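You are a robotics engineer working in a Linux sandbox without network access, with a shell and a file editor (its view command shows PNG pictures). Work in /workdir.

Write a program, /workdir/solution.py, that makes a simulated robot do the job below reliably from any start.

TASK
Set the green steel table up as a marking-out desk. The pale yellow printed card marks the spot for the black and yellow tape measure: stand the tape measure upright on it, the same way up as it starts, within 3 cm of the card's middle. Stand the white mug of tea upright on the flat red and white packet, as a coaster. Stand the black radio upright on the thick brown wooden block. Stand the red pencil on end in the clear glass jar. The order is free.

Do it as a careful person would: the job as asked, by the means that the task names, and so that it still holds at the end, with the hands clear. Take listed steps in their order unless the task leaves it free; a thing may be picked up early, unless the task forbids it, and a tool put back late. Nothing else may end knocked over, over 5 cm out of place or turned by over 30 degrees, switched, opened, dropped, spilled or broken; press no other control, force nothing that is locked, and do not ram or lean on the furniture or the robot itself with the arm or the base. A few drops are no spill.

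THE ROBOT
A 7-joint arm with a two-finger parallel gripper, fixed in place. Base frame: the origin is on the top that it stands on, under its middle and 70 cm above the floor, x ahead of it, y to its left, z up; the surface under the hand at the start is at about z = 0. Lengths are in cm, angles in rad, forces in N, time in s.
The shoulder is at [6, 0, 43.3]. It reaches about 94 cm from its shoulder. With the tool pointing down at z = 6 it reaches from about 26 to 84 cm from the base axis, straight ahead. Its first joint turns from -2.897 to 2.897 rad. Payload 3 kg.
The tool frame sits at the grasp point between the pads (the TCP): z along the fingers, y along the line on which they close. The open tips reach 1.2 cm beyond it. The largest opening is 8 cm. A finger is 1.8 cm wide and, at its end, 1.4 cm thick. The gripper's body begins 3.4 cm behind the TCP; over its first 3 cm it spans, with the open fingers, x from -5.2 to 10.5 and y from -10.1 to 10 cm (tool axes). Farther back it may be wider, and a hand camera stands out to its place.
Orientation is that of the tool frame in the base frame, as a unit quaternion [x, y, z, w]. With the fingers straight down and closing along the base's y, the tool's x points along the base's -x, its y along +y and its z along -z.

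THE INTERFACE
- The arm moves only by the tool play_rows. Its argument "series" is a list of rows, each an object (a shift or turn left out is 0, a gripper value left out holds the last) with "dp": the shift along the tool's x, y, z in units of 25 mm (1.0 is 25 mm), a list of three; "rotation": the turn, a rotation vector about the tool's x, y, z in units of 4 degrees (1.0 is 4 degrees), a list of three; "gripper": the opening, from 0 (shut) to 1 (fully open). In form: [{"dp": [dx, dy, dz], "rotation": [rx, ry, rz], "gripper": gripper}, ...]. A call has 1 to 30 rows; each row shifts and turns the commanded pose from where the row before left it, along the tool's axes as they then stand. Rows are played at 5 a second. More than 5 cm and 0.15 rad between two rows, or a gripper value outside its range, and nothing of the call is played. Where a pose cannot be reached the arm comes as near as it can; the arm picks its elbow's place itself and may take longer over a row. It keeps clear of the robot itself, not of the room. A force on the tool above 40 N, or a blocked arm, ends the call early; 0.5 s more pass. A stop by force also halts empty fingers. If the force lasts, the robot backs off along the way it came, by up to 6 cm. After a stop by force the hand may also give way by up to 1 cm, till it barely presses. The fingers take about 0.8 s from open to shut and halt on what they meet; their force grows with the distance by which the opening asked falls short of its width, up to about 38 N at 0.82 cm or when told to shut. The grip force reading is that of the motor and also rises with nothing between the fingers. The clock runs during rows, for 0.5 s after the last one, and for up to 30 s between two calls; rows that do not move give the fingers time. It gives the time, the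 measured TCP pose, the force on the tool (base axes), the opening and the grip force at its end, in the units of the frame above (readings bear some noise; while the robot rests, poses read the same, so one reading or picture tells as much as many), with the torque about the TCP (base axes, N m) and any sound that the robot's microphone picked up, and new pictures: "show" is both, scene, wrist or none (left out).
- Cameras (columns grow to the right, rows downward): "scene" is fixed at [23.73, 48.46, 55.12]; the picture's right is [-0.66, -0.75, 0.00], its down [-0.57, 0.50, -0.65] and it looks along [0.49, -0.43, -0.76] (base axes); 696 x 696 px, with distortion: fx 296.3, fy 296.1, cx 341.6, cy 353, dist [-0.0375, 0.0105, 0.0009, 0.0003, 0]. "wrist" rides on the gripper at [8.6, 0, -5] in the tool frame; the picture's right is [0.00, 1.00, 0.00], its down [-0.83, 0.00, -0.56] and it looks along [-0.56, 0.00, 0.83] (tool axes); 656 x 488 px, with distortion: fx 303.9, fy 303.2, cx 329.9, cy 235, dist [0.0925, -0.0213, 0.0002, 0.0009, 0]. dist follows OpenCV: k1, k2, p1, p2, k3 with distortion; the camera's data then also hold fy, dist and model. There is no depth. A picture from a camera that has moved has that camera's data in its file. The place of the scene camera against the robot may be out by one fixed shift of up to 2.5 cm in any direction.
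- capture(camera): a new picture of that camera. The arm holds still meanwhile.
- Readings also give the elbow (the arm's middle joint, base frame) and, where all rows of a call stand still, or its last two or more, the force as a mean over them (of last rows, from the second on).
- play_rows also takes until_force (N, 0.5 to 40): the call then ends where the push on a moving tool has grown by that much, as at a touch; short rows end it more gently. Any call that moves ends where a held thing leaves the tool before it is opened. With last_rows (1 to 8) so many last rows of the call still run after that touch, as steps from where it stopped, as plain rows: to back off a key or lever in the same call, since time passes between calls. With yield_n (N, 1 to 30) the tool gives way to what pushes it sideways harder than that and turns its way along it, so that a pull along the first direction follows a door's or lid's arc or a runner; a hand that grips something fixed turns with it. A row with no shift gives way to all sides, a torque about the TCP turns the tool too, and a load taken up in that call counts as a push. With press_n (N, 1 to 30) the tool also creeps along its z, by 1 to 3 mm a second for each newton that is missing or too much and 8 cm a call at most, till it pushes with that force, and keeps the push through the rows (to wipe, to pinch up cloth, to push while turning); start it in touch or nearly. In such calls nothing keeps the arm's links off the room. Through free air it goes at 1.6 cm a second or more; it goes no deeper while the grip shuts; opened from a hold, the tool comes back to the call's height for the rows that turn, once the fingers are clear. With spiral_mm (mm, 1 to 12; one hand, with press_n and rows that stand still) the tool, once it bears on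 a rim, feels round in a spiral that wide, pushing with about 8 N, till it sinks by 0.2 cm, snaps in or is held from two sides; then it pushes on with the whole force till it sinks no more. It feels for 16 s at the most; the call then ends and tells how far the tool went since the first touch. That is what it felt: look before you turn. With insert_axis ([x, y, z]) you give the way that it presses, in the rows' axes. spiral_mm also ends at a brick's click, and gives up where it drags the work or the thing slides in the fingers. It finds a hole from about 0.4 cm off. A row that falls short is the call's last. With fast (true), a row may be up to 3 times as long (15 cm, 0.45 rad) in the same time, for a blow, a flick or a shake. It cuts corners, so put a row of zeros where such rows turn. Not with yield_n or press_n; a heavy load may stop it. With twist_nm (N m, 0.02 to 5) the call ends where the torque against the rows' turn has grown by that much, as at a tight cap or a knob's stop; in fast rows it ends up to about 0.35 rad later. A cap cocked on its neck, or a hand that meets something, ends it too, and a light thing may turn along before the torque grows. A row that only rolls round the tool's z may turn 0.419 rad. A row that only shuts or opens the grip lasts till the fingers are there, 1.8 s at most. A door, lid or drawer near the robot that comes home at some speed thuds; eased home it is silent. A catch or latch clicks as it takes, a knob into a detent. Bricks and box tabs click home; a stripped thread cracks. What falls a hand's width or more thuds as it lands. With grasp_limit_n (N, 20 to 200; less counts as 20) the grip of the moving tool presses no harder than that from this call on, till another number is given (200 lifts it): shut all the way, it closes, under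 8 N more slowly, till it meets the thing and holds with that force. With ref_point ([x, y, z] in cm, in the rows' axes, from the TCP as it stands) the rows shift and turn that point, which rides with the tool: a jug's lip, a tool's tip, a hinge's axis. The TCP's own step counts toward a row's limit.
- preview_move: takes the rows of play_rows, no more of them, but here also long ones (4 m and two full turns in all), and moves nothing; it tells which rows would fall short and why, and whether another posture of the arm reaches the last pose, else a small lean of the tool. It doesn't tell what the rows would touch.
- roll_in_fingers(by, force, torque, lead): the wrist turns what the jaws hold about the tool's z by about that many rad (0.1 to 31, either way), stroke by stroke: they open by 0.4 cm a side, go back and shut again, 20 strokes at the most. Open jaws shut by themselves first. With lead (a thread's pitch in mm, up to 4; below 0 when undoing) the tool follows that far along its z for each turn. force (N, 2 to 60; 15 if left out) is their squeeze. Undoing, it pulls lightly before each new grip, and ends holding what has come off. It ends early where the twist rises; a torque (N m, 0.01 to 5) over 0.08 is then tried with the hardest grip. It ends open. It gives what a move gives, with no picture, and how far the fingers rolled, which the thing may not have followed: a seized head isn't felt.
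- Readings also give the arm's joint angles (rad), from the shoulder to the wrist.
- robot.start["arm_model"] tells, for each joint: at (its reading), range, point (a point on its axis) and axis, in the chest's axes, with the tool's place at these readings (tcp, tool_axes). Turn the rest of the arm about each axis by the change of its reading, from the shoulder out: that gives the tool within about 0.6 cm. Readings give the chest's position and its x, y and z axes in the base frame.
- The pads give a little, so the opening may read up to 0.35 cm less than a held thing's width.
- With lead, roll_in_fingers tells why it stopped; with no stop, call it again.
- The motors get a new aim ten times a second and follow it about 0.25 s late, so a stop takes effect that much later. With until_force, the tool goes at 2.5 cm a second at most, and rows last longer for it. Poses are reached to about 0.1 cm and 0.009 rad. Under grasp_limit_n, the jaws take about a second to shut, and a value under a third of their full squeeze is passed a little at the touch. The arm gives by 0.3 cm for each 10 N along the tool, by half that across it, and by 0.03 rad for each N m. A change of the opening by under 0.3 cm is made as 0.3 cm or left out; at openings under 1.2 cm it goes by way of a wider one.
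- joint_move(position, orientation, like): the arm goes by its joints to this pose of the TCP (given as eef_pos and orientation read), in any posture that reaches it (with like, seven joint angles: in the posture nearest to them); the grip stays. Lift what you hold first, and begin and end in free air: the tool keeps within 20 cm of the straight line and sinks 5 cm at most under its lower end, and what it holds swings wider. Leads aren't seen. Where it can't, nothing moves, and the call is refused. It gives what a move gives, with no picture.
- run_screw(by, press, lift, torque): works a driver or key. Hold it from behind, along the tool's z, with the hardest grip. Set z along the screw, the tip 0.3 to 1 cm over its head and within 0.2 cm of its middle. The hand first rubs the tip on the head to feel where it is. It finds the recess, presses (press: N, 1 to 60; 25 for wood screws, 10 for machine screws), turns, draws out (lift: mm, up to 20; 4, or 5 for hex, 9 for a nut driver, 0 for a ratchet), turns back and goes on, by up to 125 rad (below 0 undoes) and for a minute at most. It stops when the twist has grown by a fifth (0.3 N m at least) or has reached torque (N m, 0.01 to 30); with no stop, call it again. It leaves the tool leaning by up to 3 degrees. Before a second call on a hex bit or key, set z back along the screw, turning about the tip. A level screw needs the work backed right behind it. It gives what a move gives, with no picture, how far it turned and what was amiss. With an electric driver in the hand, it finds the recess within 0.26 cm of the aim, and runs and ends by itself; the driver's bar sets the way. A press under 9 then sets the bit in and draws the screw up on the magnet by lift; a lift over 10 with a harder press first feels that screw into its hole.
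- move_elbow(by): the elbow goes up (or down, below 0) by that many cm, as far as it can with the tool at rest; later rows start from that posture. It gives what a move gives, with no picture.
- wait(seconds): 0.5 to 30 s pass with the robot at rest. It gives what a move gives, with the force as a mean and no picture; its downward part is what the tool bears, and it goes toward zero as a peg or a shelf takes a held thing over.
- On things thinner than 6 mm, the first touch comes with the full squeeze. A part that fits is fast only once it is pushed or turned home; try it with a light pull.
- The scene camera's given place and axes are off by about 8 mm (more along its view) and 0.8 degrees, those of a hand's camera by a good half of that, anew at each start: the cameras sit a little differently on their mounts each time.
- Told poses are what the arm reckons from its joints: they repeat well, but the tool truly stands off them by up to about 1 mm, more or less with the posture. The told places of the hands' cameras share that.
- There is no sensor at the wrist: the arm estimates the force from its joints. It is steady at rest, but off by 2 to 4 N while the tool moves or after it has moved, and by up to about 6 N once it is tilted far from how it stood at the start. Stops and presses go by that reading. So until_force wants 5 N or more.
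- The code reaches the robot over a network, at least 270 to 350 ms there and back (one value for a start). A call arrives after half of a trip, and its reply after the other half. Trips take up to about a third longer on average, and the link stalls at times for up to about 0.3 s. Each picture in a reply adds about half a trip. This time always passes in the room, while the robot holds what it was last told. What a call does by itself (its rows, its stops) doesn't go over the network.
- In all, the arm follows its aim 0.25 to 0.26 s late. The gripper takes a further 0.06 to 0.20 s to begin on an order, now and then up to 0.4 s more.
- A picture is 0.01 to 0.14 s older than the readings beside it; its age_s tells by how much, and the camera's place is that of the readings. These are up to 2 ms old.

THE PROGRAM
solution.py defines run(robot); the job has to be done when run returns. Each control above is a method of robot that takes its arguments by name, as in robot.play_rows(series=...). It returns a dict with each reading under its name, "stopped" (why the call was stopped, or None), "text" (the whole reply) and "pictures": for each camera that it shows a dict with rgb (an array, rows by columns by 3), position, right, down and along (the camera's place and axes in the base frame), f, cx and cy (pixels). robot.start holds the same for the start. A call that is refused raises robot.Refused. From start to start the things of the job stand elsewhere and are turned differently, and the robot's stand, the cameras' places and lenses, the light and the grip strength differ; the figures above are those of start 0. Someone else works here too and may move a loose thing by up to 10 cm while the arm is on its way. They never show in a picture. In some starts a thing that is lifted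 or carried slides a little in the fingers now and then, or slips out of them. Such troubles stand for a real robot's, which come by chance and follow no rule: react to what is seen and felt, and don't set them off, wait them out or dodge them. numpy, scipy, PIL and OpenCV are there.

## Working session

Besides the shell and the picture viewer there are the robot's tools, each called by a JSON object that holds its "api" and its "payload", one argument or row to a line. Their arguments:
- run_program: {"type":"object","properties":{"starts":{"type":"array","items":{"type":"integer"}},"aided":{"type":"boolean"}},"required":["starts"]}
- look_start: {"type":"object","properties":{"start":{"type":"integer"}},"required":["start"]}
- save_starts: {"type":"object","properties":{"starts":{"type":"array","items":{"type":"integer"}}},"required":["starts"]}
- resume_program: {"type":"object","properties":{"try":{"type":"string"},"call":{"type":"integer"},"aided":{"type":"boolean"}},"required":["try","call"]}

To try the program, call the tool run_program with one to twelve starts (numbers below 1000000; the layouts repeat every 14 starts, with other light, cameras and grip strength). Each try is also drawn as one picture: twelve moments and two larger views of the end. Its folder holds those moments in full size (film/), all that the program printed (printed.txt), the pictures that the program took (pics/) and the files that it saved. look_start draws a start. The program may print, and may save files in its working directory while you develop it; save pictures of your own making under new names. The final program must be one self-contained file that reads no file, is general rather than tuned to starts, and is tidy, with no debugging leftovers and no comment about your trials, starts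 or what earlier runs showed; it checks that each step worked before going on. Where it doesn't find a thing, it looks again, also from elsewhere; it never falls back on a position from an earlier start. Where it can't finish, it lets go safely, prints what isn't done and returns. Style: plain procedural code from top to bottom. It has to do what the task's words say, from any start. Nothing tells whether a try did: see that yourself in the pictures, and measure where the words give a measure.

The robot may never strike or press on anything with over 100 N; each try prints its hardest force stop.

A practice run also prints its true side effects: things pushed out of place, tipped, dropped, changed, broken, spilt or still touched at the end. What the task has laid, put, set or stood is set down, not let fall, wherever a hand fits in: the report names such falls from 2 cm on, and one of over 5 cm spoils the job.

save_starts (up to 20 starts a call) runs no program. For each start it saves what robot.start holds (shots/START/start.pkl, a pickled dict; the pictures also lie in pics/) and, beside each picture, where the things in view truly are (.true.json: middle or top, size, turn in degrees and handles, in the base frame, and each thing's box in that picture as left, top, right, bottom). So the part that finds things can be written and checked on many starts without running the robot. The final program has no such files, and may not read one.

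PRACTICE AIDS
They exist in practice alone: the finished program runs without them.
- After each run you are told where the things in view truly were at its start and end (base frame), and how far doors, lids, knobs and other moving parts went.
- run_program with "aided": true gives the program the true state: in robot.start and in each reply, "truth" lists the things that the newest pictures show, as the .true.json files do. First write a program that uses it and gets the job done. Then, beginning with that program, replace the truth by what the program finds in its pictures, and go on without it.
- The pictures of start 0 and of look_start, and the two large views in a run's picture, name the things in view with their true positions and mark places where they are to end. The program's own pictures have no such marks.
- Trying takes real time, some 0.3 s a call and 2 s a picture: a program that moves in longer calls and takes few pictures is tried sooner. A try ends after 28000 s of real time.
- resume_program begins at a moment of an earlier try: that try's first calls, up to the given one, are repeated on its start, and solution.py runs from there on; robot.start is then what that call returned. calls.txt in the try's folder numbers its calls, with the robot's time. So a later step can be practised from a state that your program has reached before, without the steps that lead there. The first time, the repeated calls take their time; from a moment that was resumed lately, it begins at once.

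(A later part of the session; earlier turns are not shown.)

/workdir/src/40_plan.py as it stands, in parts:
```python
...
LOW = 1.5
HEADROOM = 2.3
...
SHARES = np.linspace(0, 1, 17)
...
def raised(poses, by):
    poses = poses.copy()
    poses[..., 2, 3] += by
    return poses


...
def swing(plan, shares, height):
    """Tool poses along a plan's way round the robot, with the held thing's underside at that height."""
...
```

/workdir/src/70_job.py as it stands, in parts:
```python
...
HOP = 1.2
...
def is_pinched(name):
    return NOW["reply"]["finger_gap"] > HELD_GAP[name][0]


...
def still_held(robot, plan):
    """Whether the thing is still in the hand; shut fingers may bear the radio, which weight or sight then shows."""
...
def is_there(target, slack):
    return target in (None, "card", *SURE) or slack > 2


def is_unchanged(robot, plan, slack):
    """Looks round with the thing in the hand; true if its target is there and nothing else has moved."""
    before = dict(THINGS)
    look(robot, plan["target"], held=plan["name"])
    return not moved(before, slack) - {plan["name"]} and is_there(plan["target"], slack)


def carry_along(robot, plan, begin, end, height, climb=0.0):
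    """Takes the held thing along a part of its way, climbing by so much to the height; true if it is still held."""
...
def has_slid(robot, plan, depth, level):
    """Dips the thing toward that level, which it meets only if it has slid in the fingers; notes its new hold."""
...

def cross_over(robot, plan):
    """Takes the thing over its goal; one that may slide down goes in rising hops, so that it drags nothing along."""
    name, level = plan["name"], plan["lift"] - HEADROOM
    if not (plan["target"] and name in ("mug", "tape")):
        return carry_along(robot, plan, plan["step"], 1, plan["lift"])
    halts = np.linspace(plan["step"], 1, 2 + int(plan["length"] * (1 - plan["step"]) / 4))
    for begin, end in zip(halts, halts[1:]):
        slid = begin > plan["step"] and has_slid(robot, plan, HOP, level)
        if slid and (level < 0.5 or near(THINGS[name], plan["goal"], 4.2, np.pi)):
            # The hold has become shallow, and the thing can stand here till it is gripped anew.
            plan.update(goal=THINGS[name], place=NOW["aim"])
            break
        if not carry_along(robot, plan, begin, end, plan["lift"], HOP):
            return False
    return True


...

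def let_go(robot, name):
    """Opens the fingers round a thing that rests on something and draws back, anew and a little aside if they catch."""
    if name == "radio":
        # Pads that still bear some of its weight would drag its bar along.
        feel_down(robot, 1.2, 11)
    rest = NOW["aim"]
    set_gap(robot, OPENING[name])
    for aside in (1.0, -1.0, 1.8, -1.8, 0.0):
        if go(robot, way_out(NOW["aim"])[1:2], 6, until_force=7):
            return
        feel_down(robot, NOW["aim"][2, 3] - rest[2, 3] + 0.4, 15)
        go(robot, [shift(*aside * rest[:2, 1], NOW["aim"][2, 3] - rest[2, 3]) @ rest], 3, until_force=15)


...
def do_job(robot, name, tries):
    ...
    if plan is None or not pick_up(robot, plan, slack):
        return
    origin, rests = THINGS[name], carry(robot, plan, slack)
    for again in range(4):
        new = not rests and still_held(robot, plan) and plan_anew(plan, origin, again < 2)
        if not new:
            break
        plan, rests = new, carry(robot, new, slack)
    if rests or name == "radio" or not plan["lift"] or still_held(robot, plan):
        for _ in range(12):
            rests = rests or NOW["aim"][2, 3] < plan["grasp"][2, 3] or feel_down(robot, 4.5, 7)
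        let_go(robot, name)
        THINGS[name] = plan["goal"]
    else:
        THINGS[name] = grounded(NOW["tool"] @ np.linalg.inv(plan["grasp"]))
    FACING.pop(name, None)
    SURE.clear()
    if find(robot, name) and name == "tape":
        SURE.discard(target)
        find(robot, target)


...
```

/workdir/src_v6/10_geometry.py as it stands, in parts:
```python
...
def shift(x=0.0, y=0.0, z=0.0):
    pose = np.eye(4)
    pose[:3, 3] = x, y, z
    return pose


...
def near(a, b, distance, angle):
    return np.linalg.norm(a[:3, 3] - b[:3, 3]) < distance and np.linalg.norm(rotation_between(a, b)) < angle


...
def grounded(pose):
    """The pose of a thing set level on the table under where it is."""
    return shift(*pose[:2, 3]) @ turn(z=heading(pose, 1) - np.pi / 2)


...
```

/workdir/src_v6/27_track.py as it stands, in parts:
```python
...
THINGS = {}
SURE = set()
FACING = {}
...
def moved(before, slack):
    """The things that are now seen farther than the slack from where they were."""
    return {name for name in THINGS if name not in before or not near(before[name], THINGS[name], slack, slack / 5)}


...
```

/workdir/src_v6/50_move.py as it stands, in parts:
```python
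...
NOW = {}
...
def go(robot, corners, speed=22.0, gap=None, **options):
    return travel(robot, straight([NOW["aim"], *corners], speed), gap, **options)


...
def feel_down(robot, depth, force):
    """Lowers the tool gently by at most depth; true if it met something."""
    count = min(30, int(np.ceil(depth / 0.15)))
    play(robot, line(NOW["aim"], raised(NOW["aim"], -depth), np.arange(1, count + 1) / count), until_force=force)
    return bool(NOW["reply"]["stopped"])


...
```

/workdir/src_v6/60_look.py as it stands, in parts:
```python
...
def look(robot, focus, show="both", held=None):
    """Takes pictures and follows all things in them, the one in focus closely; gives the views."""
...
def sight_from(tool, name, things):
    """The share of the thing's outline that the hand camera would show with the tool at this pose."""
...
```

```bash
cd /workdir && awk '/EMULATED tape/,/JOB/' runs/030_start2/dev.txt | sed 's/ q \[[^]]*\]//' | cut -c1-120 | head -40; grep -n "track.* card\|LOCATE card" runs/030_start2/dev.txt | head; awk '/JOB mug try 2/,/JOB mug try 3/' runs/030_start13/dev.txt | sed 's/ q \[[^]]*\]//' | cut -c1-120 | head -40
```

```text
EMULATED tape d7.5
   #144 play_ 8  t389 [81.31, 9.5, 6.73] F [-1.5, 0.9, -1.7] gap 3.19 stopped in row 4: the force on the tool changed by
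SLID
   #145 play_ 1 both t390 [81.31, 9.52, 6.73] F [-1.3, 0.5, -1.9] gap 3.19
  track card sure q1.01 s1.03 (73.2 11.7 0.0 y172)
   #146 play_ 2  t391 [80.44, 9.75, 6.74] F [0.3, 0.4, -1.7] gap 3.19
   #147 play_ 16  t393 [80.46, 9.73, 6.73] F [-1.2, -0.2, -0.3] gap 3.19 stopped in row 4: the force on the tool changed
   #148 play_ 1 both t394 [80.46, 9.73, 6.73] F [-1.2, -0.5, -0.7] gap 3.19
  track card sure q0.88 s1.03 (72.4 11.8 0.0 y172)
CARRY tape->card False dz 0.00
ANEW card len8
   #149 play_ 3  t396 [80.5, 9.68, 7.85] F [-2.6, 0.8, -2.9] gap 3.19
   #150 play_ 7  t399 [76.59, 10.5, 9.02] F [-0.4, -0.1, -2.8] gap 3.19
   #151 play_ 8  t401 [76.56, 10.51, 7.81] F [-1.0, 0.3, -2.6] gap 3.19
   #152 play_ 7  t403 [72.69, 11.12, 9.0] F [-0.4, 1.2, -3.6] gap 3.19
   #153 play_ 1 both t404 [72.69, 11.13, 8.98] F [-0.5, 1.2, -3.5] gap 3.19
  track card sure q0.91 s1.34 (74.0 11.6 0.0 y171)
CARRY tape->card False dz 2.26
ANEW card len2
   #154 play_ 3  t407 [72.67, 11.14, 7.7] F [-2.6, 0.3, -3.9] gap 3.19
   #155 play_ 3  t408 [74.18, 11.02, 8.95] F [-1.7, 2.4, -3.1] gap 3.19
   #156 play_ 1 both t409 [74.19, 11.01, 8.95] F [-1.7, 2.4, -2.8] gap 3.19
  track card sure q0.86 s1.42 (74.0 11.6 0.0 y171)
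   #157 play_ 2  t411 [74.19, 11.01, 8.95] F [-1.6, 2.3, -3.0] gap 3.19
   #158 play_ 30  t416 [74.27, 10.9, 6.74] F [-1.8, 1.5, -5.0] gap 3.17 stopped in row 18: the force on the tool changed
   #159 play_ 1 both t417 [74.27, 10.91, 6.75] F [-1.8, 1.5, -5.0] gap 3.17
  track card sure q0.85 s1.23 (74.0 11.6 0.0 y171)
CARRY tape->card True dz 0.03
   #160 play_ 3  t419 [74.21, 10.98, 6.74] F [-0.5, 1.9, -1.4] gap 6.19
   #161 play_ 7  t422 [74.58, 9.91, 10.71] F [-0.8, 0.3, -1.5] gap 6.19
   #162 play_ 17  t426 [71.6, 5.6, 39.95] F [-0.1, 1.4, -0.5] gap 6.19
   #163 joint 0  t428 [71.45, 8.68, 39.99] F [-2.5, -0.7, -1.3] gap 6.19
   #164 play_ 1 both t429 [71.45, 8.67, 39.99] F [-2.3, -0.7, -1.3] gap 6.19
  track tape sure q0.86 s2.00 (74.0 11.1 0.1 y112)
   #165 joint 0  t431 [71.45, 8.67, 39.99] F [-2.3, -0.6, -1.3] gap 6.19
   #166 play_ 1 both t432 [71.45, 8.67, 39.99] F [-2.4, -0.7, -1.5] gap 6.19
  track card sure q1.16 s1.33 (74.0 11.6 0.0 y171)
JOB tape try 1 in_place True cpu 100
22:  LOCATE card True (74.0 11.4 0.0 y171)
181:  track card sure q1.30 s2.00 (74.0 11.5 0.0 y171)
198:  track card sure q1.08 s1.22 (74.0 11.5 0.0 y171)
210:  track card sure q1.01 s1.03 (73.2 11.7 0.0 y172)
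214:  track card sure q0.88 s1.03 (72.4 11.8 0.0 y172)
222:  track card sure q0.91 s1.34 (74.0 11.6 0.0 y171)
228:  track card sure q0.86 s1.42 (74.0 11.6 0.0 y171)
232:  track card sure q0.85 s1.23 (74.0 11.6 0.0 y171)
242:  track card sure q1.16 s1.33 (74.0 11.6 0.0 y171)
JOB mug try 2 in_place False cpu 113
   #137 joint 0  t393 [56.1, -42.88, 39.96] F [1.1, -1.1, 0.0] gap 3.18
PLAN mug->packet c0.9 g[1.  3.6 7.2] ax[ 0. -0. -1.] lift5 place(60.3 -43.7 9.7 y-82)
   #139 play_ 12  t396 [60.19, -46.38, 18.7] F [0.2, -1.9, -1.2] gap 3.18
   #140 play_ 1 both t397 [60.2, -46.37, 18.74] F [0.1, -1.9, -1.3] gap 3.18
  track mug sure q0.99 s1.00 (64.3 -46.3 2.5 y156)
PICK mug False
JOB mug try 3 in_place False cpu 120
```

```bash
cd /workdir && python3 - <<'E'
p='src/70_job.py'; s=open(p).read()
a=s.index('def cross_over('); b=s.index('def let_go(robot, name):')
new='''def can_stay(plan):
    """Whether a thing that has slid can stand on what it touches, till it is gripped anew."""
    pose = THINGS[plan["name"]]
    return plan["name"] != "pencil" and (pose[2, 3] < 0.5 or near(pose, plan["goal"], 4.2, np.pi))


def set_down(robot, plan, offset, slack):
    """Lowers the thing onto its goal, shifted by the offset; true if it rests there and the target has stayed."""
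    name, target, before = plan["name"], plan["target"], dict(THINGS)
    place, over = offset @ plan["place"], offset @ NOW["aim"]
    if not go(robot, [over, raised(place, min(HEADROOM + 0.2, over[2, 3] - place[2, 3]))], 8, until_force=8):
        return False
    if not (feel_down(robot, NOW["aim"][2, 3] - place[2, 3] + HEADROOM, 7) and (name == "radio" or is_pinched(name))):
        SURE.discard(target)
        return False
    THINGS[name] = offset @ plan["goal"]
    look(robot, target, held=name)
    return target not in moved(before, 1.5) and (target != "jar" or is_there(target, slack))


def carry(robot, plan, slack):
    """Takes the held thing to its goal, checking the grip and the target on the way; true once it can be let go."""
    name, target, step, before = plan["name"], plan["target"], plan["step"], dict(THINGS)
    plan["start"] = NOW["aim"]
    in_sight = [share for share, pose in zip(SHARES, swing(plan, SHARES, plan["low"])) if target and share <= step
                and sight_from(pose, target, {**THINGS, name: pose @ np.linalg.inv(plan["grasp"])}) > 0.5]
    halts = sorted({0.0, *in_sight[-1:], step})
    for begin, end in zip(halts, halts[1:]):
        if not (carry_along(robot, plan, begin, end, plan["low"]) and is_unchanged(robot, plan, slack)):
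            return False
    if not plan["lift"]:
        return True
    if target and step and has_slid(robot, plan, LOW - 0.7, plan["low"] - LOW):
        plan["target"] = None
        return can_stay(plan)
    # What can slide far down in the fingers crosses in rising hops, so that it drags nothing along if it does.
    hops = bool(target) and name in ("mug", "tape")
    halts = np.linspace(step, 1, 2 + hops * int(plan["length"] * (1 - step) / 4))
    for begin, end in zip(halts, halts[1:]):
        if begin > step and has_slid(robot, plan, HOP, plan["lift"] - HEADROOM) and can_stay(plan):
            return True
        if not carry_along(robot, plan, begin, end, plan["lift"], hops * HOP):
            return False
    return is_unchanged(robot, plan, slack) and set_down(
        robot, plan, shift(*(THINGS[target] - before[target])[:3, 3]) if target else np.eye(4), slack)


'''
s=s[:a]+new+s[b:]
old=s[s.index('    if rests or name == "radio" or not plan["lift"] or still_held(robot, plan):'):s.index('    FACING.pop(name, None)\n    SURE.clear()')]
new2='''    if rests:
        let_go(robot, name)
    else:
        held = name == "radio" or not plan["lift"] or still_held(robot, plan)
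        THINGS[name] = grounded(NOW["tool"] @ np.linalg.inv(plan["grasp"]))
        if held:
            lower(robot, plan)
            let_go(robot, name)
'''
s=s.replace(old,new2)
s=s.replace('''def let_go(robot, name):''','''def lower(robot, plan):
    """Lowers the held thing just where it is, till it rests on something."""
    for _ in range(12):
        if NOW["aim"][2, 3] < plan["grasp"][2, 3] or feel_down(robot, 4.5, 7):
            return


def let_go(robot, name):''')
open(p,'w').write(s)
E
./mk.sh; sed -n '/^def do_job/,/^def run/p' src/70_job.py
```

```text
1608 ../solution.py
def do_job(robot, name, tries):
    """One try at a job: it ends with an empty hand, and with a look at where the thing now is."""
    target = TARGET[name]
    if not (find(robot, target) and find(robot, name)) or in_place(name):
        return
    plan = choose_plan(robot, plan_job(name, THINGS)) or choose_plan(robot, plan_detour(name, THINGS))
    slack = 1.2 if tries < 5 else 3.0
    if plan is None:
        SURE.discard(name)
    if plan is None or not pick_up(robot, plan, slack):
        return
    origin, rests = THINGS[name], carry(robot, plan, slack)
    for again in range(4):
        new = not rests and still_held(robot, plan) and plan_anew(plan, origin, again < 2)
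        if not new:
            break
        plan, rests = new, carry(robot, new, slack)
    if rests:
        let_go(robot, name)
    else:
        held = name == "radio" or not plan["lift"] or still_held(robot, plan)
        THINGS[name] = grounded(NOW["tool"] @ np.linalg.inv(plan["grasp"]))
        if held:
            lower(robot, plan)
            let_go(robot, name)
    FACING.pop(name, None)
    SURE.clear()
    if find(robot, name) and name == "tape":
        SURE.discard(target)
        find(robot, target)


def run(robot):
```

{"api": "run_program", "payload": {
  "starts": [195,196,197,198,199,200,201,202,203,204,205,206]
}}

```text
start 195: the program ran to its end; ended at 330 s after 120 calls; force stops 0; side effects: none; picture: runs/031_start195/film.png
truly, at the start (base frame, cm): tape measure middle [41.8, -64.8, 3.3], turned 0.0 degrees; job card middle [43.3, -54.8, 0.0], turned -62.0 degrees; mug middle [62.9, -62.5, 4.8], turned 155.0 degrees; disc packet middle [64.0, -43.1, 1.3], turned 23.0 degrees; radio middle [35.3, -6.3, 9.6], turned -4.0 degrees; timber offcut middle [71.7, 4.8, 3.0], turned 170.0 degrees; carpenter pencil middle [69.4, -29.8, 0.4], turned 34.0 degrees; brush jar top [47.4, -20.6, 0.4], turned 114.0 degrees; long timber middle [-9.5, -44.9, 1.3], turned 1.0 degrees; long timber middle [-9.5, -60.9, 1.3], turned 1.0 degrees
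truly, at the end (base frame, cm): tape measure middle [43.3, -54.8, 3.4], turned -1.0 degrees; job card middle [43.3, -54.8, 0.0], turned -62.0 degrees; mug middle [62.0, -43.2, 7.2], turned 172.0 degrees; disc packet middle [64.0, -43.1, 1.2], turned 23.0 degrees; radio middle [70.6, 5.9, 15.6], turned -10.0 degrees; timber offcut middle [71.7, 4.8, 3.0], turned 170.0 degrees; carpenter pencil middle [47.6, -21.1, 5.9], turned -70.0 degrees; brush jar top [47.4, -20.6, 0.4], turned 114.0 degrees; brush jar middle [47.4, -20.6, 4.5], turned 114.0 degrees
truly, parts that move: radio tuning knob turns from 0 (shut) to 270 (open) degrees: 0 at the start, 0 to 0 on the way, 0 at the end; radio volume knob turns from 0 (shut) to 270 (open) degrees: 0 at the start, 0 to 0 on the way, 0 at the end

start 196: the program ran to its end; ended at 346 s after 127 calls; force stops 0; side effects: none; picture: runs/031_start196/film.png
truly, at the start (base frame, cm): tape measure middle [36.1, -13.2, 3.3], turned -45.0 degrees; job card middle [38.6, 11.3, 0.0], turned -102.0 degrees; mug middle [46.8, -5.3, 4.8], turned 98.0 degrees; disc packet middle [57.6, 7.4, 1.3], turned 50.0 degrees; radio middle [64.3, 43.2, 9.6], turned -45.0 degrees; timber offcut middle [86.1, 19.7, 3.0], turned -45.0 degrees; carpenter pencil middle [49.1, 18.6, 0.4], turned 153.0 degrees; brush jar top [66.4, 16.5, 0.4], turned 6.0 degrees; long timber middle [4.4, 53.2, 1.3], turned -44.0 degrees
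truly, at the end (base frame, cm): tape measure middle [38.7, 11.4, 3.4], turned 3.0 degrees; job card middle [38.6, 11.3, 0.0], turned -102.0 degrees; mug middle [57.2, 9.4, 7.2], turned 112.0 degrees; disc packet middle [57.6, 7.4, 1.2], turned 50.0 degrees; radio middle [86.4, 19.9, 15.6], turned -45.0 degrees; timber offcut middle [86.1, 19.7, 3.0], turned -45.0 degrees; carpenter pencil middle [66.4, 16.5, 5.9], turned -75.0 degrees; brush jar top [66.4, 16.5, 0.4], turned 6.0 degrees; radio volume knob middle [86.4, 12.6, 11.6], turned to 0.0 degrees (shut 0.0, open 270.0); brush jar middle [66.4, 16.5, 4.5], turned 6.0 degrees; radio tuning knob middle [89.7, 9.3, 11.6], turned to 0.0 degrees (shut 0.0, open 270.0)
truly, parts that move: radio volume knob turns from 0 (shut) to 270 (open) degrees: 0 at the start, 0 to 0 on the way, 0 at the end; radio tuning knob turns from 0 (shut) to 270 (open) degrees: 0 at the start, 0 to 0 on the way, 0 at the end

start 197: the program ran to its end; ended at 366 s after 124 calls; force stops 0; side effects: none; picture: runs/031_start197/film.png
truly, at the start (base frame, cm): tape measure middle [32.1, -64.9, 3.3], turned 0.0 degrees; job card middle [51.3, -39.7, 0.0], turned 2.0 degrees; mug middle [62.7, -58.4, 4.8], turned 34.0 degrees; disc packet middle [44.7, -27.4, 1.3], turned 177.0 degrees; radio middle [36.6, 10.7, 9.6], turned -65.0 degrees; timber offcut middle [62.8, -3.1, 3.0], turned 81.0 degrees; carpenter pencil middle [25.8, -28.3, 0.4], turned -14.0 degrees; brush jar top [35.0, -13.2, 0.4], turned 62.0 degrees; brush jar middle [35.0, -13.2, 4.5], turned 62.0 degrees; radio tuning knob middle [36.0, -0.4, 5.6], turned to 0.0 degrees (shut 0.0, open 270.0); radio volume knob middle [34.1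, 3.8, 5.6], turned to 0.0 degrees (shut 0.0, open 270.0)
truly, at the end (base frame, cm): tape measure middle [51.3, -39.6, 3.4], turned 17.0 degrees; job card middle [51.3, -39.7, 0.0], turned 2.0 degrees; mug middle [45.5, -25.9, 7.2], turned 58.0 degrees; disc packet middle [44.8, -27.4, 1.2], turned 176.0 degrees; radio middle [63.4, -3.1, 15.6], turned -99.0 degrees; timber offcut middle [62.8, -3.1, 3.0], turned 81.0 degrees; carpenter pencil middle [35.1, -13.2, 5.9], turned -71.0 degrees; brush jar top [35.0, -13.2, 0.4], turned 61.0 degrees; radio tuning knob middle [56.8, -12.0, 11.6], turned to 0.0 degrees (shut 0.0, open 270.0); radio volume knob middle [57.5, -7.4, 11.6], turned to 0.0 degrees (shut 0.0, open 270.0); brush jar middle [35.0, -13.2, 4.5], turned 61.0 degrees
truly, parts that move: radio tuning knob turns from 0 (shut) to 270 (open) degrees: 0 at the start, 0 to 0 on the way, 0 at the end; radio volume knob turns from 0 (shut) to 270 (open) degrees: 0 at the start, 0 to 0 on the way, 0 at the end

start 198: the program ran to its end; ended at 365 s after 137 calls; force stops 0; side effects: none; picture: runs/031_start198/film.png
truly, at the start (base frame, cm): tape measure middle [90.4, -3.7, 3.3], turned 45.0 degrees; job card middle [74.0, 11.5, 0.0], turned -9.0 degrees; mug middle [86.6, 2.8, 4.8], turned -139.0 degrees; disc packet middle [79.8, 30.5, 1.3], turned 150.0 degrees; radio middle [25.2, 28.0, 9.6], turned 123.0 degrees; timber offcut middle [48.1, 60.2, 3.0], turned 96.0 degrees; carpenter pencil middle [62.7, 34.3, 0.4], turned 88.0 degrees; brush jar top [64.7, 45.9, 0.4], turned -133.0 degrees; radio volume knob middle [26.7, 35.1, 5.6], turned to 0.0 degrees (shut 0.0, open 270.0); radio tuning knob middle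 [24.2, 39.1, 5.6], turned to 0.0 degrees (shut 0.0, open 270.0)
truly, at the end (base frame, cm): tape measure middle [74.0, 11.6, 3.4], turned 28.0 degrees; job card middle [74.0, 11.5, 0.0], turned -9.0 degrees; mug middle [78.7, 28.9, 7.2], turned -116.0 degrees; disc packet middle [79.8, 30.5, 1.2], turned 150.0 degrees; radio middle [47.8, 60.2, 15.6], turned 96.0 degrees; timber offcut middle [48.1, 60.2, 3.0], turned 96.0 degrees; carpenter pencil middle [64.6, 45.9, 5.9], turned 150.0 degrees; brush jar top [64.8, 45.9, 0.4], turned -133.0 degrees; brush jar middle [64.8, 45.9, 4.5], turned -133.0 degrees; radio volume knob middle [52.3, 66.0, 11.6], turned to 0.0 degrees (shut 0.0, open 270.0); radio tuning knob middle [51.8, 70.6, 11.6], turned to 0.0 degrees (shut 0.0, open 270.0)
truly, parts that move: radio volume knob turns from 0 (shut) to 270 (open) degrees: 0 at the start, 0 to 0 on the way, 0 at the end; radio tuning knob turns from 0 (shut) to 270 (open) degrees: 0 at the start, 0 to 0 on the way, 0 at the end

start 199: the program ran to its end; ended at 385 s after 147 calls; force stops 0; side effects: none; picture: runs/031_start199/film.png
truly, at the start (base frame, cm): tape measure middle [84.1, -10.9, 3.3], turned 45.0 degrees; job card middle [67.3, 8.3, 0.0], turned 53.0 degrees; mug middle [86.2, 9.4, 4.8], turned -49.0 degrees; disc packet middle [72.3, 30.9, 1.3], turned -155.0 degrees; radio middle [22.7, 23.7, 9.6], turned -98.0 degrees; timber offcut middle [39.5, 57.8, 3.0], turned -14.0 degrees; carpenter pencil middle [55.2, 17.5, 0.4], turned 92.0 degrees; brush jar top [55.6, 35.3, 0.4], turned -29.0 degrees; radio volume knob middle [16.9, 19.3, 5.6], turned to 0.0 degrees (shut 0.0, open 270.0); radio tuning knob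 middle [16.3, 14.6, 5.6], turned to 0.0 degrees (shut 0.0, open 270.0); brush jar middle [55.6, 35.3, 4.5], turned -29.0 degrees
truly, at the end (base frame, cm): tape measure middle [67.5, 8.4, 3.4], turned 54.0 degrees; job card middle [67.3, 8.3, 0.0], turned 53.0 degrees; mug middle [73.5, 29.8, 7.2], turned -35.0 degrees; disc packet middle [72.3, 30.9, 1.2], turned -155.0 degrees; radio middle [39.5, 57.9, 15.6], turned -15.0 degrees; timber offcut middle [39.5, 57.8, 3.0], turned -14.0 degrees; carpenter pencil middle [55.4, 35.0, 5.9], turned -116.0 degrees; brush jar top [55.6, 35.4, 0.4], turned -29.0 degrees; radio tuning knob middle [47.7, 50.4, 11.6], turned to 0.0 degrees (shut 0.0, open 270.0); brush jar middle [55.6, 35.4, 4.5], turned -29.0 degrees; radio volume knob middle [43.2, 51.6, 11.6], turned to 0.0 degrees (shut 0.0, open 270.0)
truly, parts that move: radio volume knob turns from 0 (shut) to 270 (open) degrees: 0 at the start, 0 to 0 on the way, 0 at the end; radio tuning knob turns from 0 (shut) to 270 (open) degrees: 0 at the start, 0 to 0 on the way, 0 at the end

start 200: the program ran to its end; ended at 397 s after 138 calls; force stops 0; side effects: none; picture: runs/031_start200/film.png
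truly, at the start (base frame, cm): tape measure middle [54.4, -58.4, 3.3], turned 0.0 degrees; job card middle [47.7, -41.0, 0.0], turned -91.0 degrees; mug middle [75.3, -59.6, 4.8], turned 124.0 degrees; disc packet middle [62.5, -38.2, 1.3], turned -86.0 degrees; radio middle [41.9, 12.1, 9.6], turned -174.0 degrees; timber offcut middle [74.1, -5.2, 3.0], turned 105.0 degrees; carpenter pencil middle [39.2, -19.7, 0.4], turned 80.0 degrees; brush jar top [57.6, -15.2, 0.4], turned 83.0 degrees; brush jar middle [57.6, -15.2, 4.5], turned 83.0 degrees
truly, at the end (base frame, cm): tape measure middle [47.8, -40.9, 3.4], turned -1.0 degrees; job card middle [47.7, -41.0, 0.0], turned -91.0 degrees; mug middle [62.2, -36.2, 7.2], turned 111.0 degrees; disc packet middle [62.5, -38.2, 1.2], turned -86.0 degrees; radio middle [73.6, -5.2, 15.6], turned 106.0 degrees; timber offcut middle [74.1, -5.2, 3.0], turned 105.0 degrees; carpenter pencil middle [57.5, -14.6, 5.9], turned -90.0 degrees; brush jar top [57.6, -15.2, 0.4], turned 83.0 degrees; brush jar middle [57.6, -15.2, 4.5], turned 83.0 degrees
truly, parts that move: radio volume knob turns from 0 (shut) to 270 (open) degrees: 0 at the start, 0 to 0 on the way, 0 at the end; radio tuning knob turns from 0 (shut) to 270 (open) degrees: 159.9 at the start, 159.9 to 159.9 on the way, 159.9 at the end

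start 201: the program ran to its end; ended at 354 s after 131 calls; force stops 0; side effects: none; picture: runs/031_start201/film.png
truly, at the start (base frame, cm): tape measure middle [47.2, 16.6, 3.3], turned 0.0 degrees; job card middle [27.0, 30.7, 0.0], turned 92.0 degrees; mug middle [31.8, 10.3, 4.8], turned 14.0 degrees; disc packet middle [43.8, 37.6, 1.3], turned -118.0 degrees; radio middle [15.0, 75.9, 9.6], turned 0.0 degrees; timber offcut middle [47.0, 74.7, 3.0], turned 0.0 degrees; carpenter pencil middle [25.6, 43.9, 0.4], turned 165.0 degrees; brush jar top [38.5, 54.9, 0.4], turned 178.0 degrees; brush jar middle [38.5, 54.9, 4.5], turned 178.0 degrees
truly, at the end (base frame, cm): tape measure middle [27.1, 30.7, 3.4], turned 32.0 degrees; job card middle [27.0, 30.7, 0.0], turned 91.0 degrees; mug middle [45.7, 38.2, 7.2], turned 13.0 degrees; disc packet middle [43.8, 37.6, 1.2], turned -118.0 degrees; radio middle [47.2, 74.5, 15.6], turned -1.0 degrees; timber offcut middle [47.0, 74.7, 3.0], turned 0.0 degrees; carpenter pencil middle [39.4, 55.3, 5.9], turned 22.0 degrees; brush jar top [38.5, 54.9, 0.4], turned 178.0 degrees; radio volume knob middle [52.4, 69.2, 11.6], turned to 0.0 degrees (shut 0.0, open 270.0); brush jar middle [38.5, 54.9, 4.5], turned 178.0 degrees; radio tuning knob middle [57.0, 69.2, 11.6], turned to 0.0 degrees (shut 0.0, open 270.0)
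truly, parts that move: radio volume knob turns from 0 (shut) to 270 (open) degrees: 0 at the start, 0 to 0 on the way, 0 at the end; radio tuning knob turns from 0 (shut) to 270 (open) degrees: 0 at the start, 0 to 0 on the way, 0 at the end

start 202: the program ran to its end; ended at 356 s after 135 calls; force stops 0; side effects: none; picture: runs/031_start202/film.png
truly, at the start (base frame, cm): tape measure middle [76.3, -8.0, 3.3], turned 45.0 degrees; job card middle [72.9, 15.9, 0.0], turned 43.0 degrees; mug middle [90.6, 11.7, 4.8], turned 172.0 degrees; disc packet middle [81.4, 31.9, 1.3], turned 45.0 degrees; radio middle [30.1, 32.9, 9.6], turned -41.0 degrees; timber offcut middle [42.7, 55.9, 3.0], turned -19.0 degrees; carpenter pencil middle [63.1, 25.7, 0.4], turned 168.0 degrees; brush jar top [61.3, 39.2, 0.4], turned -66.0 degrees
truly, at the end (base frame, cm): tape measure middle [73.0, 16.0, 3.4], turned 58.0 degrees; job card middle [72.9, 15.9, 0.0], turned 43.0 degrees; mug middle [79.4, 32.0, 7.2], turned -177.0 degrees; disc packet middle [81.4, 31.9, 1.2], turned 45.0 degrees; radio middle [42.9, 56.5, 15.6], turned -19.0 degrees; timber offcut middle [42.7, 55.9, 3.0], turned -19.0 degrees; carpenter pencil middle [61.3, 39.1, 5.9], turned 85.0 degrees; brush jar top [61.3, 39.2, 0.4], turned -66.0 degrees; radio tuning knob middle [50.5, 48.3, 11.6], turned to 0.0 degrees (shut 0.0, open 270.0); radio volume knob middle [46.1, 49.9, 11.6], turned to 0.0 degrees (shut 0.0, open 270.0); brush jar middle [61.3, 39.2, 4.5], turned -66.0 degrees
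truly, parts that move: radio tuning knob turns from 0 (shut) to 270 (open) degrees: 0 at the start, 0 to 0 on the way, 0 at the end; radio volume knob turns from 0 (shut) to 270 (open) degrees: 0 at the start, 0 to 0 on the way, 0 at the end

start 203: the program ran to its end; ended at 375 s after 134 calls; force stops 0; side effects: none; picture: runs/031_start203/film.png
truly, at the start (base frame, cm): tape measure middle [15.0, -26.5, 3.3], turned -45.0 degrees; job card middle [61.1, -15.1, 0.0], turned 168.0 degrees; mug middle [33.6, -37.8, 4.8], turned 117.0 degrees; disc packet middle [45.1, -24.2, 1.3], turned 77.0 degrees; radio middle [60.0, 32.4, 9.6], turned 129.0 degrees; timber offcut middle [88.2, 7.7, 3.0], turned -45.0 degrees; carpenter pencil middle [53.6, 15.7, 0.4], turned -101.0 degrees; brush jar top [62.6, 9.4, 0.4], turned -108.0 degrees
truly, at the end (base frame, cm): tape measure middle [60.8, -15.1, 3.4], turned -12.0 degrees; job card middle [61.1, -15.1, 0.0], turned 168.0 degrees; mug middle [43.5, -23.3, 7.2], turned 137.0 degrees; disc packet middle [45.1, -24.2, 1.2], turned 77.0 degrees; radio middle [88.4, 6.2, 15.6], turned 131.0 degrees; timber offcut middle [88.2, 7.7, 3.0], turned -45.0 degrees; carpenter pencil middle [62.7, 9.3, 5.9], turned 145.0 degrees; brush jar top [62.6, 9.4, 0.4], turned -108.0 degrees; brush jar middle [62.6, 9.4, 4.5], turned -108.0 degrees; radio tuning knob middle [85.9, 17.0, 11.6], turned to 0.0 degrees (shut 0.0, open 270.0)
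truly, parts that move: radio tuning knob turns from 0 (shut) to 270 (open) degrees: 0 at the start, 0 to 0 on the way, 0 at the end

start 204: the program ran to its end; ended at 329 s after 122 calls; force stops 0; side effects: none; picture: runs/031_start204/film.png
truly, at the start (base frame, cm): tape measure middle [43.5, -46.8, 3.3], turned 0.0 degrees; job card middle [46.4, -33.1, 0.0], turned 154.0 degrees; mug middle [44.4, -57.1, 4.8], turned -3.0 degrees; disc packet middle [66.6, -54.9, 1.3], turned -130.0 degrees; radio middle [40.0, 7.6, 9.6], turned -41.0 degrees; timber offcut middle [69.6, 7.0, 3.0], turned 112.0 degrees; carpenter pencil middle [62.3, -35.7, 0.4], turned 45.0 degrees; brush jar top [56.2, -18.1, 0.4], turned -65.0 degrees; radio tuning knob middle [44.0, -2.8, 5.6], turned to 0.0 degrees (shut 0.0, open 270.0); radio volume knob middle [40.5, 0.3, 5.6], turned to 0.0 degrees (shut 0.0, open 270.0); brush jar middle [56.2, -18.1, 4.5], turned -65.0 degrees
truly, at the end (base frame, cm): tape measure middle [46.4, -33.0, 3.4], turned 4.0 degrees; job card middle [46.4, -33.1, 0.0], turned 154.0 degrees; mug middle [68.0, -54.2, 7.2], turned 16.0 degrees; disc packet middle [66.6, -54.9, 1.2], turned -130.0 degrees; radio middle [70.0, 7.3, 15.6], turned -68.0 degrees; timber offcut middle [69.6, 7.0, 3.0], turned 112.0 degrees; carpenter pencil middle [56.2, -19.5, 5.7], turned -83.0 degrees; brush jar top [56.2, -18.1, 0.4], turned -65.0 degrees; radio tuning knob middle [68.9, -3.8, 11.6], turned to 0.0 degrees (shut 0.0, open 270.0); brush jar middle [56.2, -18.1, 4.5], turned -65.0 degrees; radio volume knob middle [67.2, 0.5, 11.6], turned to 0.0 degrees (shut 0.0, open 270.0)
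truly, parts that move: radio tuning knob turns from 0 (shut) to 270 (open) degrees: 0 at the start, 0 to 0 on the way, 0 at the end; radio volume knob turns from 0 (shut) to 270 (open) degrees: 0 at the start, 0 to 0 on the way, 0 at the end

start 205: the program ran to its end; ended at 1597 s after 605 calls; force stops 1, the hardest at 40 N; side effects: radio tipped; radio was dropped, not set down; radio was let fall 24 cm into its place; picture: runs/031_start205/film.png
truly, at the start (base frame, cm): tape measure middle [47.5, -58.7, 3.3], turned 0.0 degrees; job card middle [48.0, -51.8, 0.0], turned 0.0 degrees; mug middle [62.2, -63.9, 4.8], turned -144.0 degrees; disc packet middle [73.2, -48.3, 1.3], turned -47.0 degrees; radio middle [40.6, 1.4, 9.6], turned -79.0 degrees; timber offcut middle [69.5, -15.7, 3.0], turned -74.0 degrees; carpenter pencil middle [46.5, -42.2, 0.4], turned 173.0 degrees; brush jar top [51.6, -25.2, 0.4], turned 55.0 degrees; long timber middle [-9.5, -32.8, 1.3], turned 1.0 degrees; long timber middle [-9.5, -48.8, 1.3], turned 1.0 degrees
truly, at the end (base frame, cm): tape measure middle [48.1, -51.8, 3.4], turned 0.0 degrees; job card middle [48.0, -51.8, 0.0], turned 0.0 degrees; mug middle [71.8, -49.3, 7.2], turned -139.0 degrees; disc packet middle [73.2, -48.3, 1.2], turned -47.0 degrees; radio middle [22.5, -58.6, 7.7], turned 33.0 degrees; timber offcut middle [69.5, -15.7, 3.0], turned -74.0 degrees; carpenter pencil middle [51.6, -25.2, 5.9], turned 100.0 degrees; brush jar top [51.6, -25.2, 0.4], turned 55.0 degrees; brush jar middle [51.6, -25.2, 4.5], turned 55.0 degrees
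truly, parts that move: radio tuning knob turns from 0 (shut) to 270 (open) degrees: 0 at the start, 0 to 0 on the way, 0 at the end; radio volume knob turns from 0 (shut) to 270 (open) degrees: 0 at the start, 0 to 0.4 on the way, 0.4 at the end
Not done: the radio is not seen standing in its place at the block.

start 206: the program ran to its end; ended at 522 s after 185 calls; force stops 0; side effects: none; picture: runs/031_start206/film.png
truly, at the start (base frame, cm): tape measure middle [48.1, -31.5, 3.3], turned 0.0 degrees; job card middle [52.7, -60.4, 0.0], turned -66.0 degrees; mug middle [70.7, -49.1, 4.8], turned -144.0 degrees; disc packet middle [70.4, -31.1, 1.3], turned -129.0 degrees; radio middle [43.5, 0.2, 9.6], turned -15.0 degrees; timber offcut middle [77.5, 0.0, 3.0], turned 0.0 degrees; carpenter pencil middle [51.7, -21.5, 0.4], turned 73.0 degrees; brush jar top [66.7, -14.3, 0.4], turned -28.0 degrees; radio volume knob middle [47.2, -6.1, 5.6], turned to 0.0 degrees (shut 0.0, open 270.0); radio tuning knob middle [51.8, -7.3, 5.6], turned to 0.0 degrees (shut 0.0, open 270.0); brush jar middle [66.7, -14.3, 4.5], turned -28.0 degrees
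truly, at the end (base frame, cm): tape measure middle [52.8, -60.3, 3.4], turned -6.0 degrees; job card middle [52.7, -60.4, 0.0], turned -66.0 degrees; mug middle [69.1, -32.3, 7.2], turned -130.0 degrees; disc packet middle [70.4, -31.1, 1.2], turned -129.0 degrees; radio middle [77.7, 0.8, 15.6], turned -1.0 degrees; timber offcut middle [77.5, 0.0, 3.0], turned 0.0 degrees; carpenter pencil middle [67.0, -14.1, 5.9], turned 70.0 degrees; brush jar top [66.7, -14.3, 0.4], turned -28.0 degrees; radio volume knob middle [82.9, -4.4, 11.6], turned to 0.0 degrees (shut 0.0, open 270.0); brush jar middle [66.7, -14.3, 4.5], turned -28.0 degrees; radio tuning knob middle [87.5, -4.4, 11.6], turned to 0.0 degrees (shut 0.0, open 270.0)
truly, parts that move: radio volume knob turns from 0 (shut) to 270 (open) degrees: 0 at the start, 0 to 0 on the way, 0 at the end; radio tuning knob turns from 0 (shut) to 270 (open) degrees: 0 at the start, 0 to 0 on the way, 0 at the end
```

```bash
cd /workdir && python3 rep.py 031 | cut -c1-700; awk '/PLAN radio/,/JOB radio/' runs/031_start205/dev.txt | sed 's/ q \[[^]]*\]//' | cut -c1-170 | head -60
```

```text
195 : pencil->jar c3.9 {LOCATE pencil False} dz-0.05 OK | mug->packet c5.9 dz0.13 OK | radio->block c2.8 dz0.79 OK | tape->card c0.5 dz-0.04 OK |
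196 : pencil->jar c3.7 dz-0.15 OK | mug->packet c1.9 dz0.16 OK | radio->block c3.1 dz-0.16 OK | tape->card c0.8 dz-0.05 OK |
197 : pencil->jar c4.5 {LOCATE pencil False} dz0.64 OK | tape->card c0.5 dz0.01 OK | mug->packet c2.0 dz0.21 OK | radio->block c2.0 dz-0.21 OK |
198 : pencil->jar c4.5 dz-0.19 OK | mug->packet c3.3 dz0.13 OK | radio->block c1.8 dz-0.38 OK | tape->card c7.5 dz0.13 OK |
199 : pencil->jar c3.6 dz-0.03 OK | mug->packet c1.8 dz0.15 OK | radio->block c4.6 dz-0.36 OK | tape->card c0.8 SLID dz-0.08 FAIL | tape->card c0.4 dz0.01 OK |
200 : pencil->jar c3.7 dz-0.10 OK | PLAN NONE of 0 mug->None c7.0 dz-0.01 FAIL | mug->packet c7.6 dz0.13 OK | radio->block c1.6 {track(side) mug UNSURE q0.50 s1.53 (62.9 -37.7 2.5 y112)} dz-0.25 OK | tape->card c0.5 dz0.02 OK |
201 : pencil->jar c3.4 {LOCATE pencil False} dz-0.04 OK | radio->block c5.9 [#49 play_ 4  t157 [14.97, 75.9, 17.07] F [1.1, 0.3, -2.5] gap 0.0 stopped in row 1: the held thing left the tool] NOCARRY dz-6.44 ANEW block len32 dz-0.47 OK | tape->card c0.5 dz-0.03 OK | mug->packet c3.6 dz0.11 OK |
202 : pencil->jar c6.2 dz-0.01 OK | mug->packet c6.6 dz0.14 OK | radio->block c0.7 dz-0.25 OK | tape->card c0.5 dz0.03 OK |
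203 : radio->block c3.3 dz0.44 OK | pencil->jar c6.4 nopick FAIL | pencil->jar c5.3 dz0.05 OK | mug->packet c1.8 dz0.14 OK | tape->card c1.2 dz0.03 OK |
204 : pencil->jar c3.8 {LOCATE pencil False} dz0.19 OK | mug->packet c2.4 dz0.14 OK | radio->block c1.6 dz-0.30 OK | tape->card c0.5 dz0.01 OK |
205 : pencil->jar c3.4 dz-0.07 OK | mug->packet c4.3 dz0.12 OK | radio->block c1.8 dz-0.32 [#85 play_ 3  t256 [69.47, -15.76, 22.66] F [2.0, -2.3, 2.8] gap 3.6 stopped in row 1: the force on the tool passed its limit at 40 N (the readings are from after the stop) stops so far: 1, t] {track radio UNSURE q0.07 s2.00 (69.5 -15.7 6.0 y106)} {LOCATE radio False} {track radio UNSURE q0.15 s0.91 (69.5 -15.7 6.0 y106)} {LOCATE radio False} {track radio UNSURE q0.08 s0.77 (69.5 -15.7 6.0 y106)} {LOCATE radio False} {track radio UNSURE q0.05 s0.81 (69.5 -15.7 6.0 y106)} {LOCATE radio False} {track radio UNSURE q0.06 s0.70 (69.5 -15.7 6.0 y106)} {LOCATE radio False} {track(side) mug UNSURE q0.52 s1.00 
206 : radio->block c1.2 dz-0.25 OK | pencil->jar c5.0 dz-0.21 OK | mug->packet c2.5 {track mug UNSURE q0.49 s0.55 (72.1 -47.9 0.0 y-144)} nopick FAIL | mug->packet c2.5 {track mug UNSURE q0.50 s0.56 (72.1 -47.9 0.0 y-144)} nopick FAIL | mug->packet c2.5 {track mug UNSURE q0.48 s0.56 (72.1 -47.9 0.0 y-144)} nopick FAIL | mug->packet c2.5 {track mug UNSURE q0.49 s0.56 (72.1 -47.9 0.0 y-144)} nopick FAIL | mug->packet c2.5 {track mug UNSURE q0.49 s0.55 (72.1 -47.9 0.0 y-144)} nopick FAIL | mug->packet c2.5 {track mug UNSURE q0.47 s0.55 (72.1 -47.9 0.0 y-144)} nopick FAIL | tape->card c0.7 dz0.00 OK | mug->packet c2.5 dz0.24 OK |
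PLAN radio->block c1.8 g[ 0.  0. 17.] ax[ 0.  0. -1.] lift11 place(69.5 -15.8 23.0 y-74)
   #68 play_ 9  t216 [40.41, 1.21, 26.04] F [0.3, -0.2, 1.9] gap 3.6
   #69 play_ 1 both t217 [40.41, 1.21, 26.05] F [0.2, -0.2, 1.9] gap 3.6
  track radio sure q0.89 s1.55 (40.5 1.4 0.0 y102)
   #70 play_ 8  t221 [40.44, 1.31, 21.26] F [0.8, -0.6, 2.8] gap 3.6
   #71 play_ 1 both t222 [40.42, 1.31, 21.25] F [0.7, -0.7, 2.7] gap 3.6
  track radio sure q0.79 s1.19 (40.3 1.3 0.0 y103)
   #72 play_ 7  t225 [40.33, 1.3, 17.02] F [0.6, -0.2, 0.3] gap 3.6
   #73 play_ 1 both t226 [40.34, 1.3, 17.04] F [0.7, -0.2, 0.3] gap 3.6
  track radio sure q0.82 s0.77 (40.6 1.4 0.0 y101)
   #74 play_ 3  t229 [40.33, 1.3, 17.03] F [0.6, -0.2, 0.4] gap 0.0
PICK radio True
   #75 play_ 4  t231 [40.25, 1.29, 18.18] F [1.0, -0.8, -11.3] gap 0.0
   #76 play_ 10  t233 [50.0, -6.36, 18.19] F [0.7, -1.7, -10.4] gap 0.0
   #77 play_ 1 both t234 [50.01, -6.33, 18.2] F [0.9, -1.6, -10.4] gap 0.0
  track block sure q0.99 s0.91 (69.4 -15.8 0.0 y106)
   #78 play_ 14  t239 [49.95, -6.33, 27.39] F [0.4, -0.5, -8.1] gap 0.0
   #79 play_ 16  t243 [69.43, -15.85, 27.38] F [0.8, -2.5, -10.0] gap 0.0
   #80 play_ 1 both t244 [69.42, -15.84, 27.38] F [0.7, -2.5, -10.0] gap 0.0
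  track block sure q1.00 s0.66 (69.5 -15.7 0.0 y106)
   #81 play_ 6  t246 [69.44, -15.75, 25.07] F [0.1, -0.7, -10.2] gap 0.0
   #82 play_ 30  t251 [69.52, -15.79, 22.68] F [3.0, 0.2, 2.6] gap 0.0 stopped in row 21: the force on the tool changed by as much as was asked
   #83 play_ 1 both t252 [69.52, -15.78, 22.68] F [3.0, 0.0, 2.5] gap 0.0
  track block sure q0.99 s0.62 (69.6 -15.7 0.0 y106)
CARRY radio->block True dz -0.32
   #84 play_ 8  t255 [69.6, -15.76, 22.65] F [2.5, -0.2, 3.0] gap 0.0 stopped in row 6: the force on the tool changed by as much as was asked
   #85 play_ 3  t256 [69.47, -15.76, 22.66] F [2.0, -2.3, 2.8] gap 3.6 stopped in row 1: the force on the tool passed its limit at 40 N (the readings are from after the s
   #86 play_ 7  t258 [69.55, -15.73, 23.14] F [2.8, -0.5, 0.8] gap 0.53 stopped in row 3: the force on the tool changed by as much as was asked stops so far: 1, the harde
   #87 play_ 6  t260 [69.48, -15.75, 22.64] F [-1.4, -0.3, 10.1] gap 0.47 stops so far: 1, the hardest at 40 N
   #88 play_ 4  t261 [68.85, -15.93, 22.75] F [3.6, 1.9, 9.9] gap 0.59 stops so far: 1, the hardest at 40 N
   #89 play_ 7  t263 [68.53, -16.05, 22.8] F [1.0, 0.7, -0.3] gap 0.52 stopped in row 3: the force on the tool changed by as much as was asked stops so far: 1, the hardes
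   #90 play_ 4  t264 [68.72, -16.03, 22.77] F [0.4, 3.3, 7.8] gap 0.55 stops so far: 1, the hardest at 40 N
   #91 play_ 7  t267 [70.53, -15.58, 22.74] F [-4.9, 0.3, 10.3] gap 0.61 stops so far: 1, the hardest at 40 N
   #92 play_ 7  t268 [70.55, -15.52, 23.09] F [1.4, -1.2, 0.0] gap 0.49 stopped in row 3: the force on the tool changed by as much as was asked stops so far: 1, the harde
   #93 play_ 6  t270 [70.6, -15.49, 22.64] F [-2.4, -0.9, 7.5] gap 0.47 stops so far: 1, the hardest at 40 N
   #94 play_ 9  t273 [68.25, -16.13, 23.15] F [3.0, 2.0, 12.5] gap 0.59 stops so far: 1, the hardest at 40 N
   #95 play_ 7  t275 [67.93, -16.31, 23.18] F [0.2, -1.8, -5.3] gap 0.52 stopped in row 4: the force on the tool changed by as much as was asked stops so far: 1, the hard
   #96 play_ 7  t277 [67.98, -16.26, 22.63] F [0.6, 0.5, 6.2] gap 0.47 stops so far: 1, the hardest at 40 N
   #97 play_ 11  t280 [71.39, -15.36, 23.24] F [-2.1, -1.7, 14.2] gap 0.64 stops so far: 1, the hardest at 40 N
   #98 play_ 7  t282 [71.34, -15.25, 23.19] F [1.9, -0.2, -4.2] gap 0.52 stopped in row 4: the force on the tool changed by as much as was asked stops so far: 1, the hard
   #99 play_ 7  t284 [71.38, -15.25, 22.69] F [4.4, -1.2, 5.0] gap 0.55 stops so far: 1, the hardest at 40 N
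   #100 play_ 6  t286 [69.84, -15.65, 22.92] F [3.3, 2.7, 11.4] gap 0.55 stops so far: 1, the hardest at 40 N
   #101 play_ 11  t289 [69.57, -15.62, 39.84] F [0.6, 0.0, -9.2] gap 0.49 stops so far: 1, the hardest at 40 N
   #102 joint 0  t292 [67.39, -17.91, 39.66] F [-0.1, 0.0, -8.7] gap 0.49 stops so far: 1, the hardest at 40 N
   #103 play_ 1 both t293 [67.4, -17.91, 39.64] F [0.0, 0.4, -8.7] gap 0.49 stops so far: 1, the hardest at 40 N
  track radio UNSURE q0.07 s2.00 (69.5 -15.7 6.0 y106)
  LOCATE radio False 
   #104 joint 0  t298 [70.25, -12.81, 39.71] F [1.2, -0.7, -9.3] gap 0.49 stops so far: 1, the hardest at 40 N
   #105 play_ 1 wrist t299 [70.28, -12.78, 39.61] F [1.2, -0.8, -9.4] gap 0.49 stops so far: 1, the hardest at 40 N
  track radio UNSURE q0.15 s0.91 (69.5 -15.7 6.0 y106)
  LOCATE radio False 
   #106 joint 0  t304 [50.3, -21.32, 39.67] F [0.6, -0.9, -9.1] gap 0.49 stops so far: 1, the hardest at 40 N
   #107 play_ 1 wrist t305 [50.31, -21.32, 39.65] F [0.6, -1.0, -9.1] gap 0.49 stops so far: 1, the hardest at 40 N
  track radio UNSURE q0.08 s0.77 (69.5 -15.7 6.0 y106)
  LOCATE radio False 
   #108 joint 0  t308 [56.46, -28.66, 39.56] F [-0.4, -0.6, -9.4] gap 0.49 stops so far: 1, the hardest at 40 N
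   #109 play_ 1 wrist t309 [56.42, -28.67, 39.66] F [0.7, -2.1, -8.7] gap 0.52 stops so far: 1, the hardest at 40 N
  track radio UNSURE q0.05 s0.81 (69.5 -15.7 6.0 y106)
  LOCATE radio False 
   #110 joint 0  t313 [56.36, 1.53, 39.62] F [0.5, 0.7, -8.2] gap 0.51 stops so far: 1, the hardest at 40 N
```

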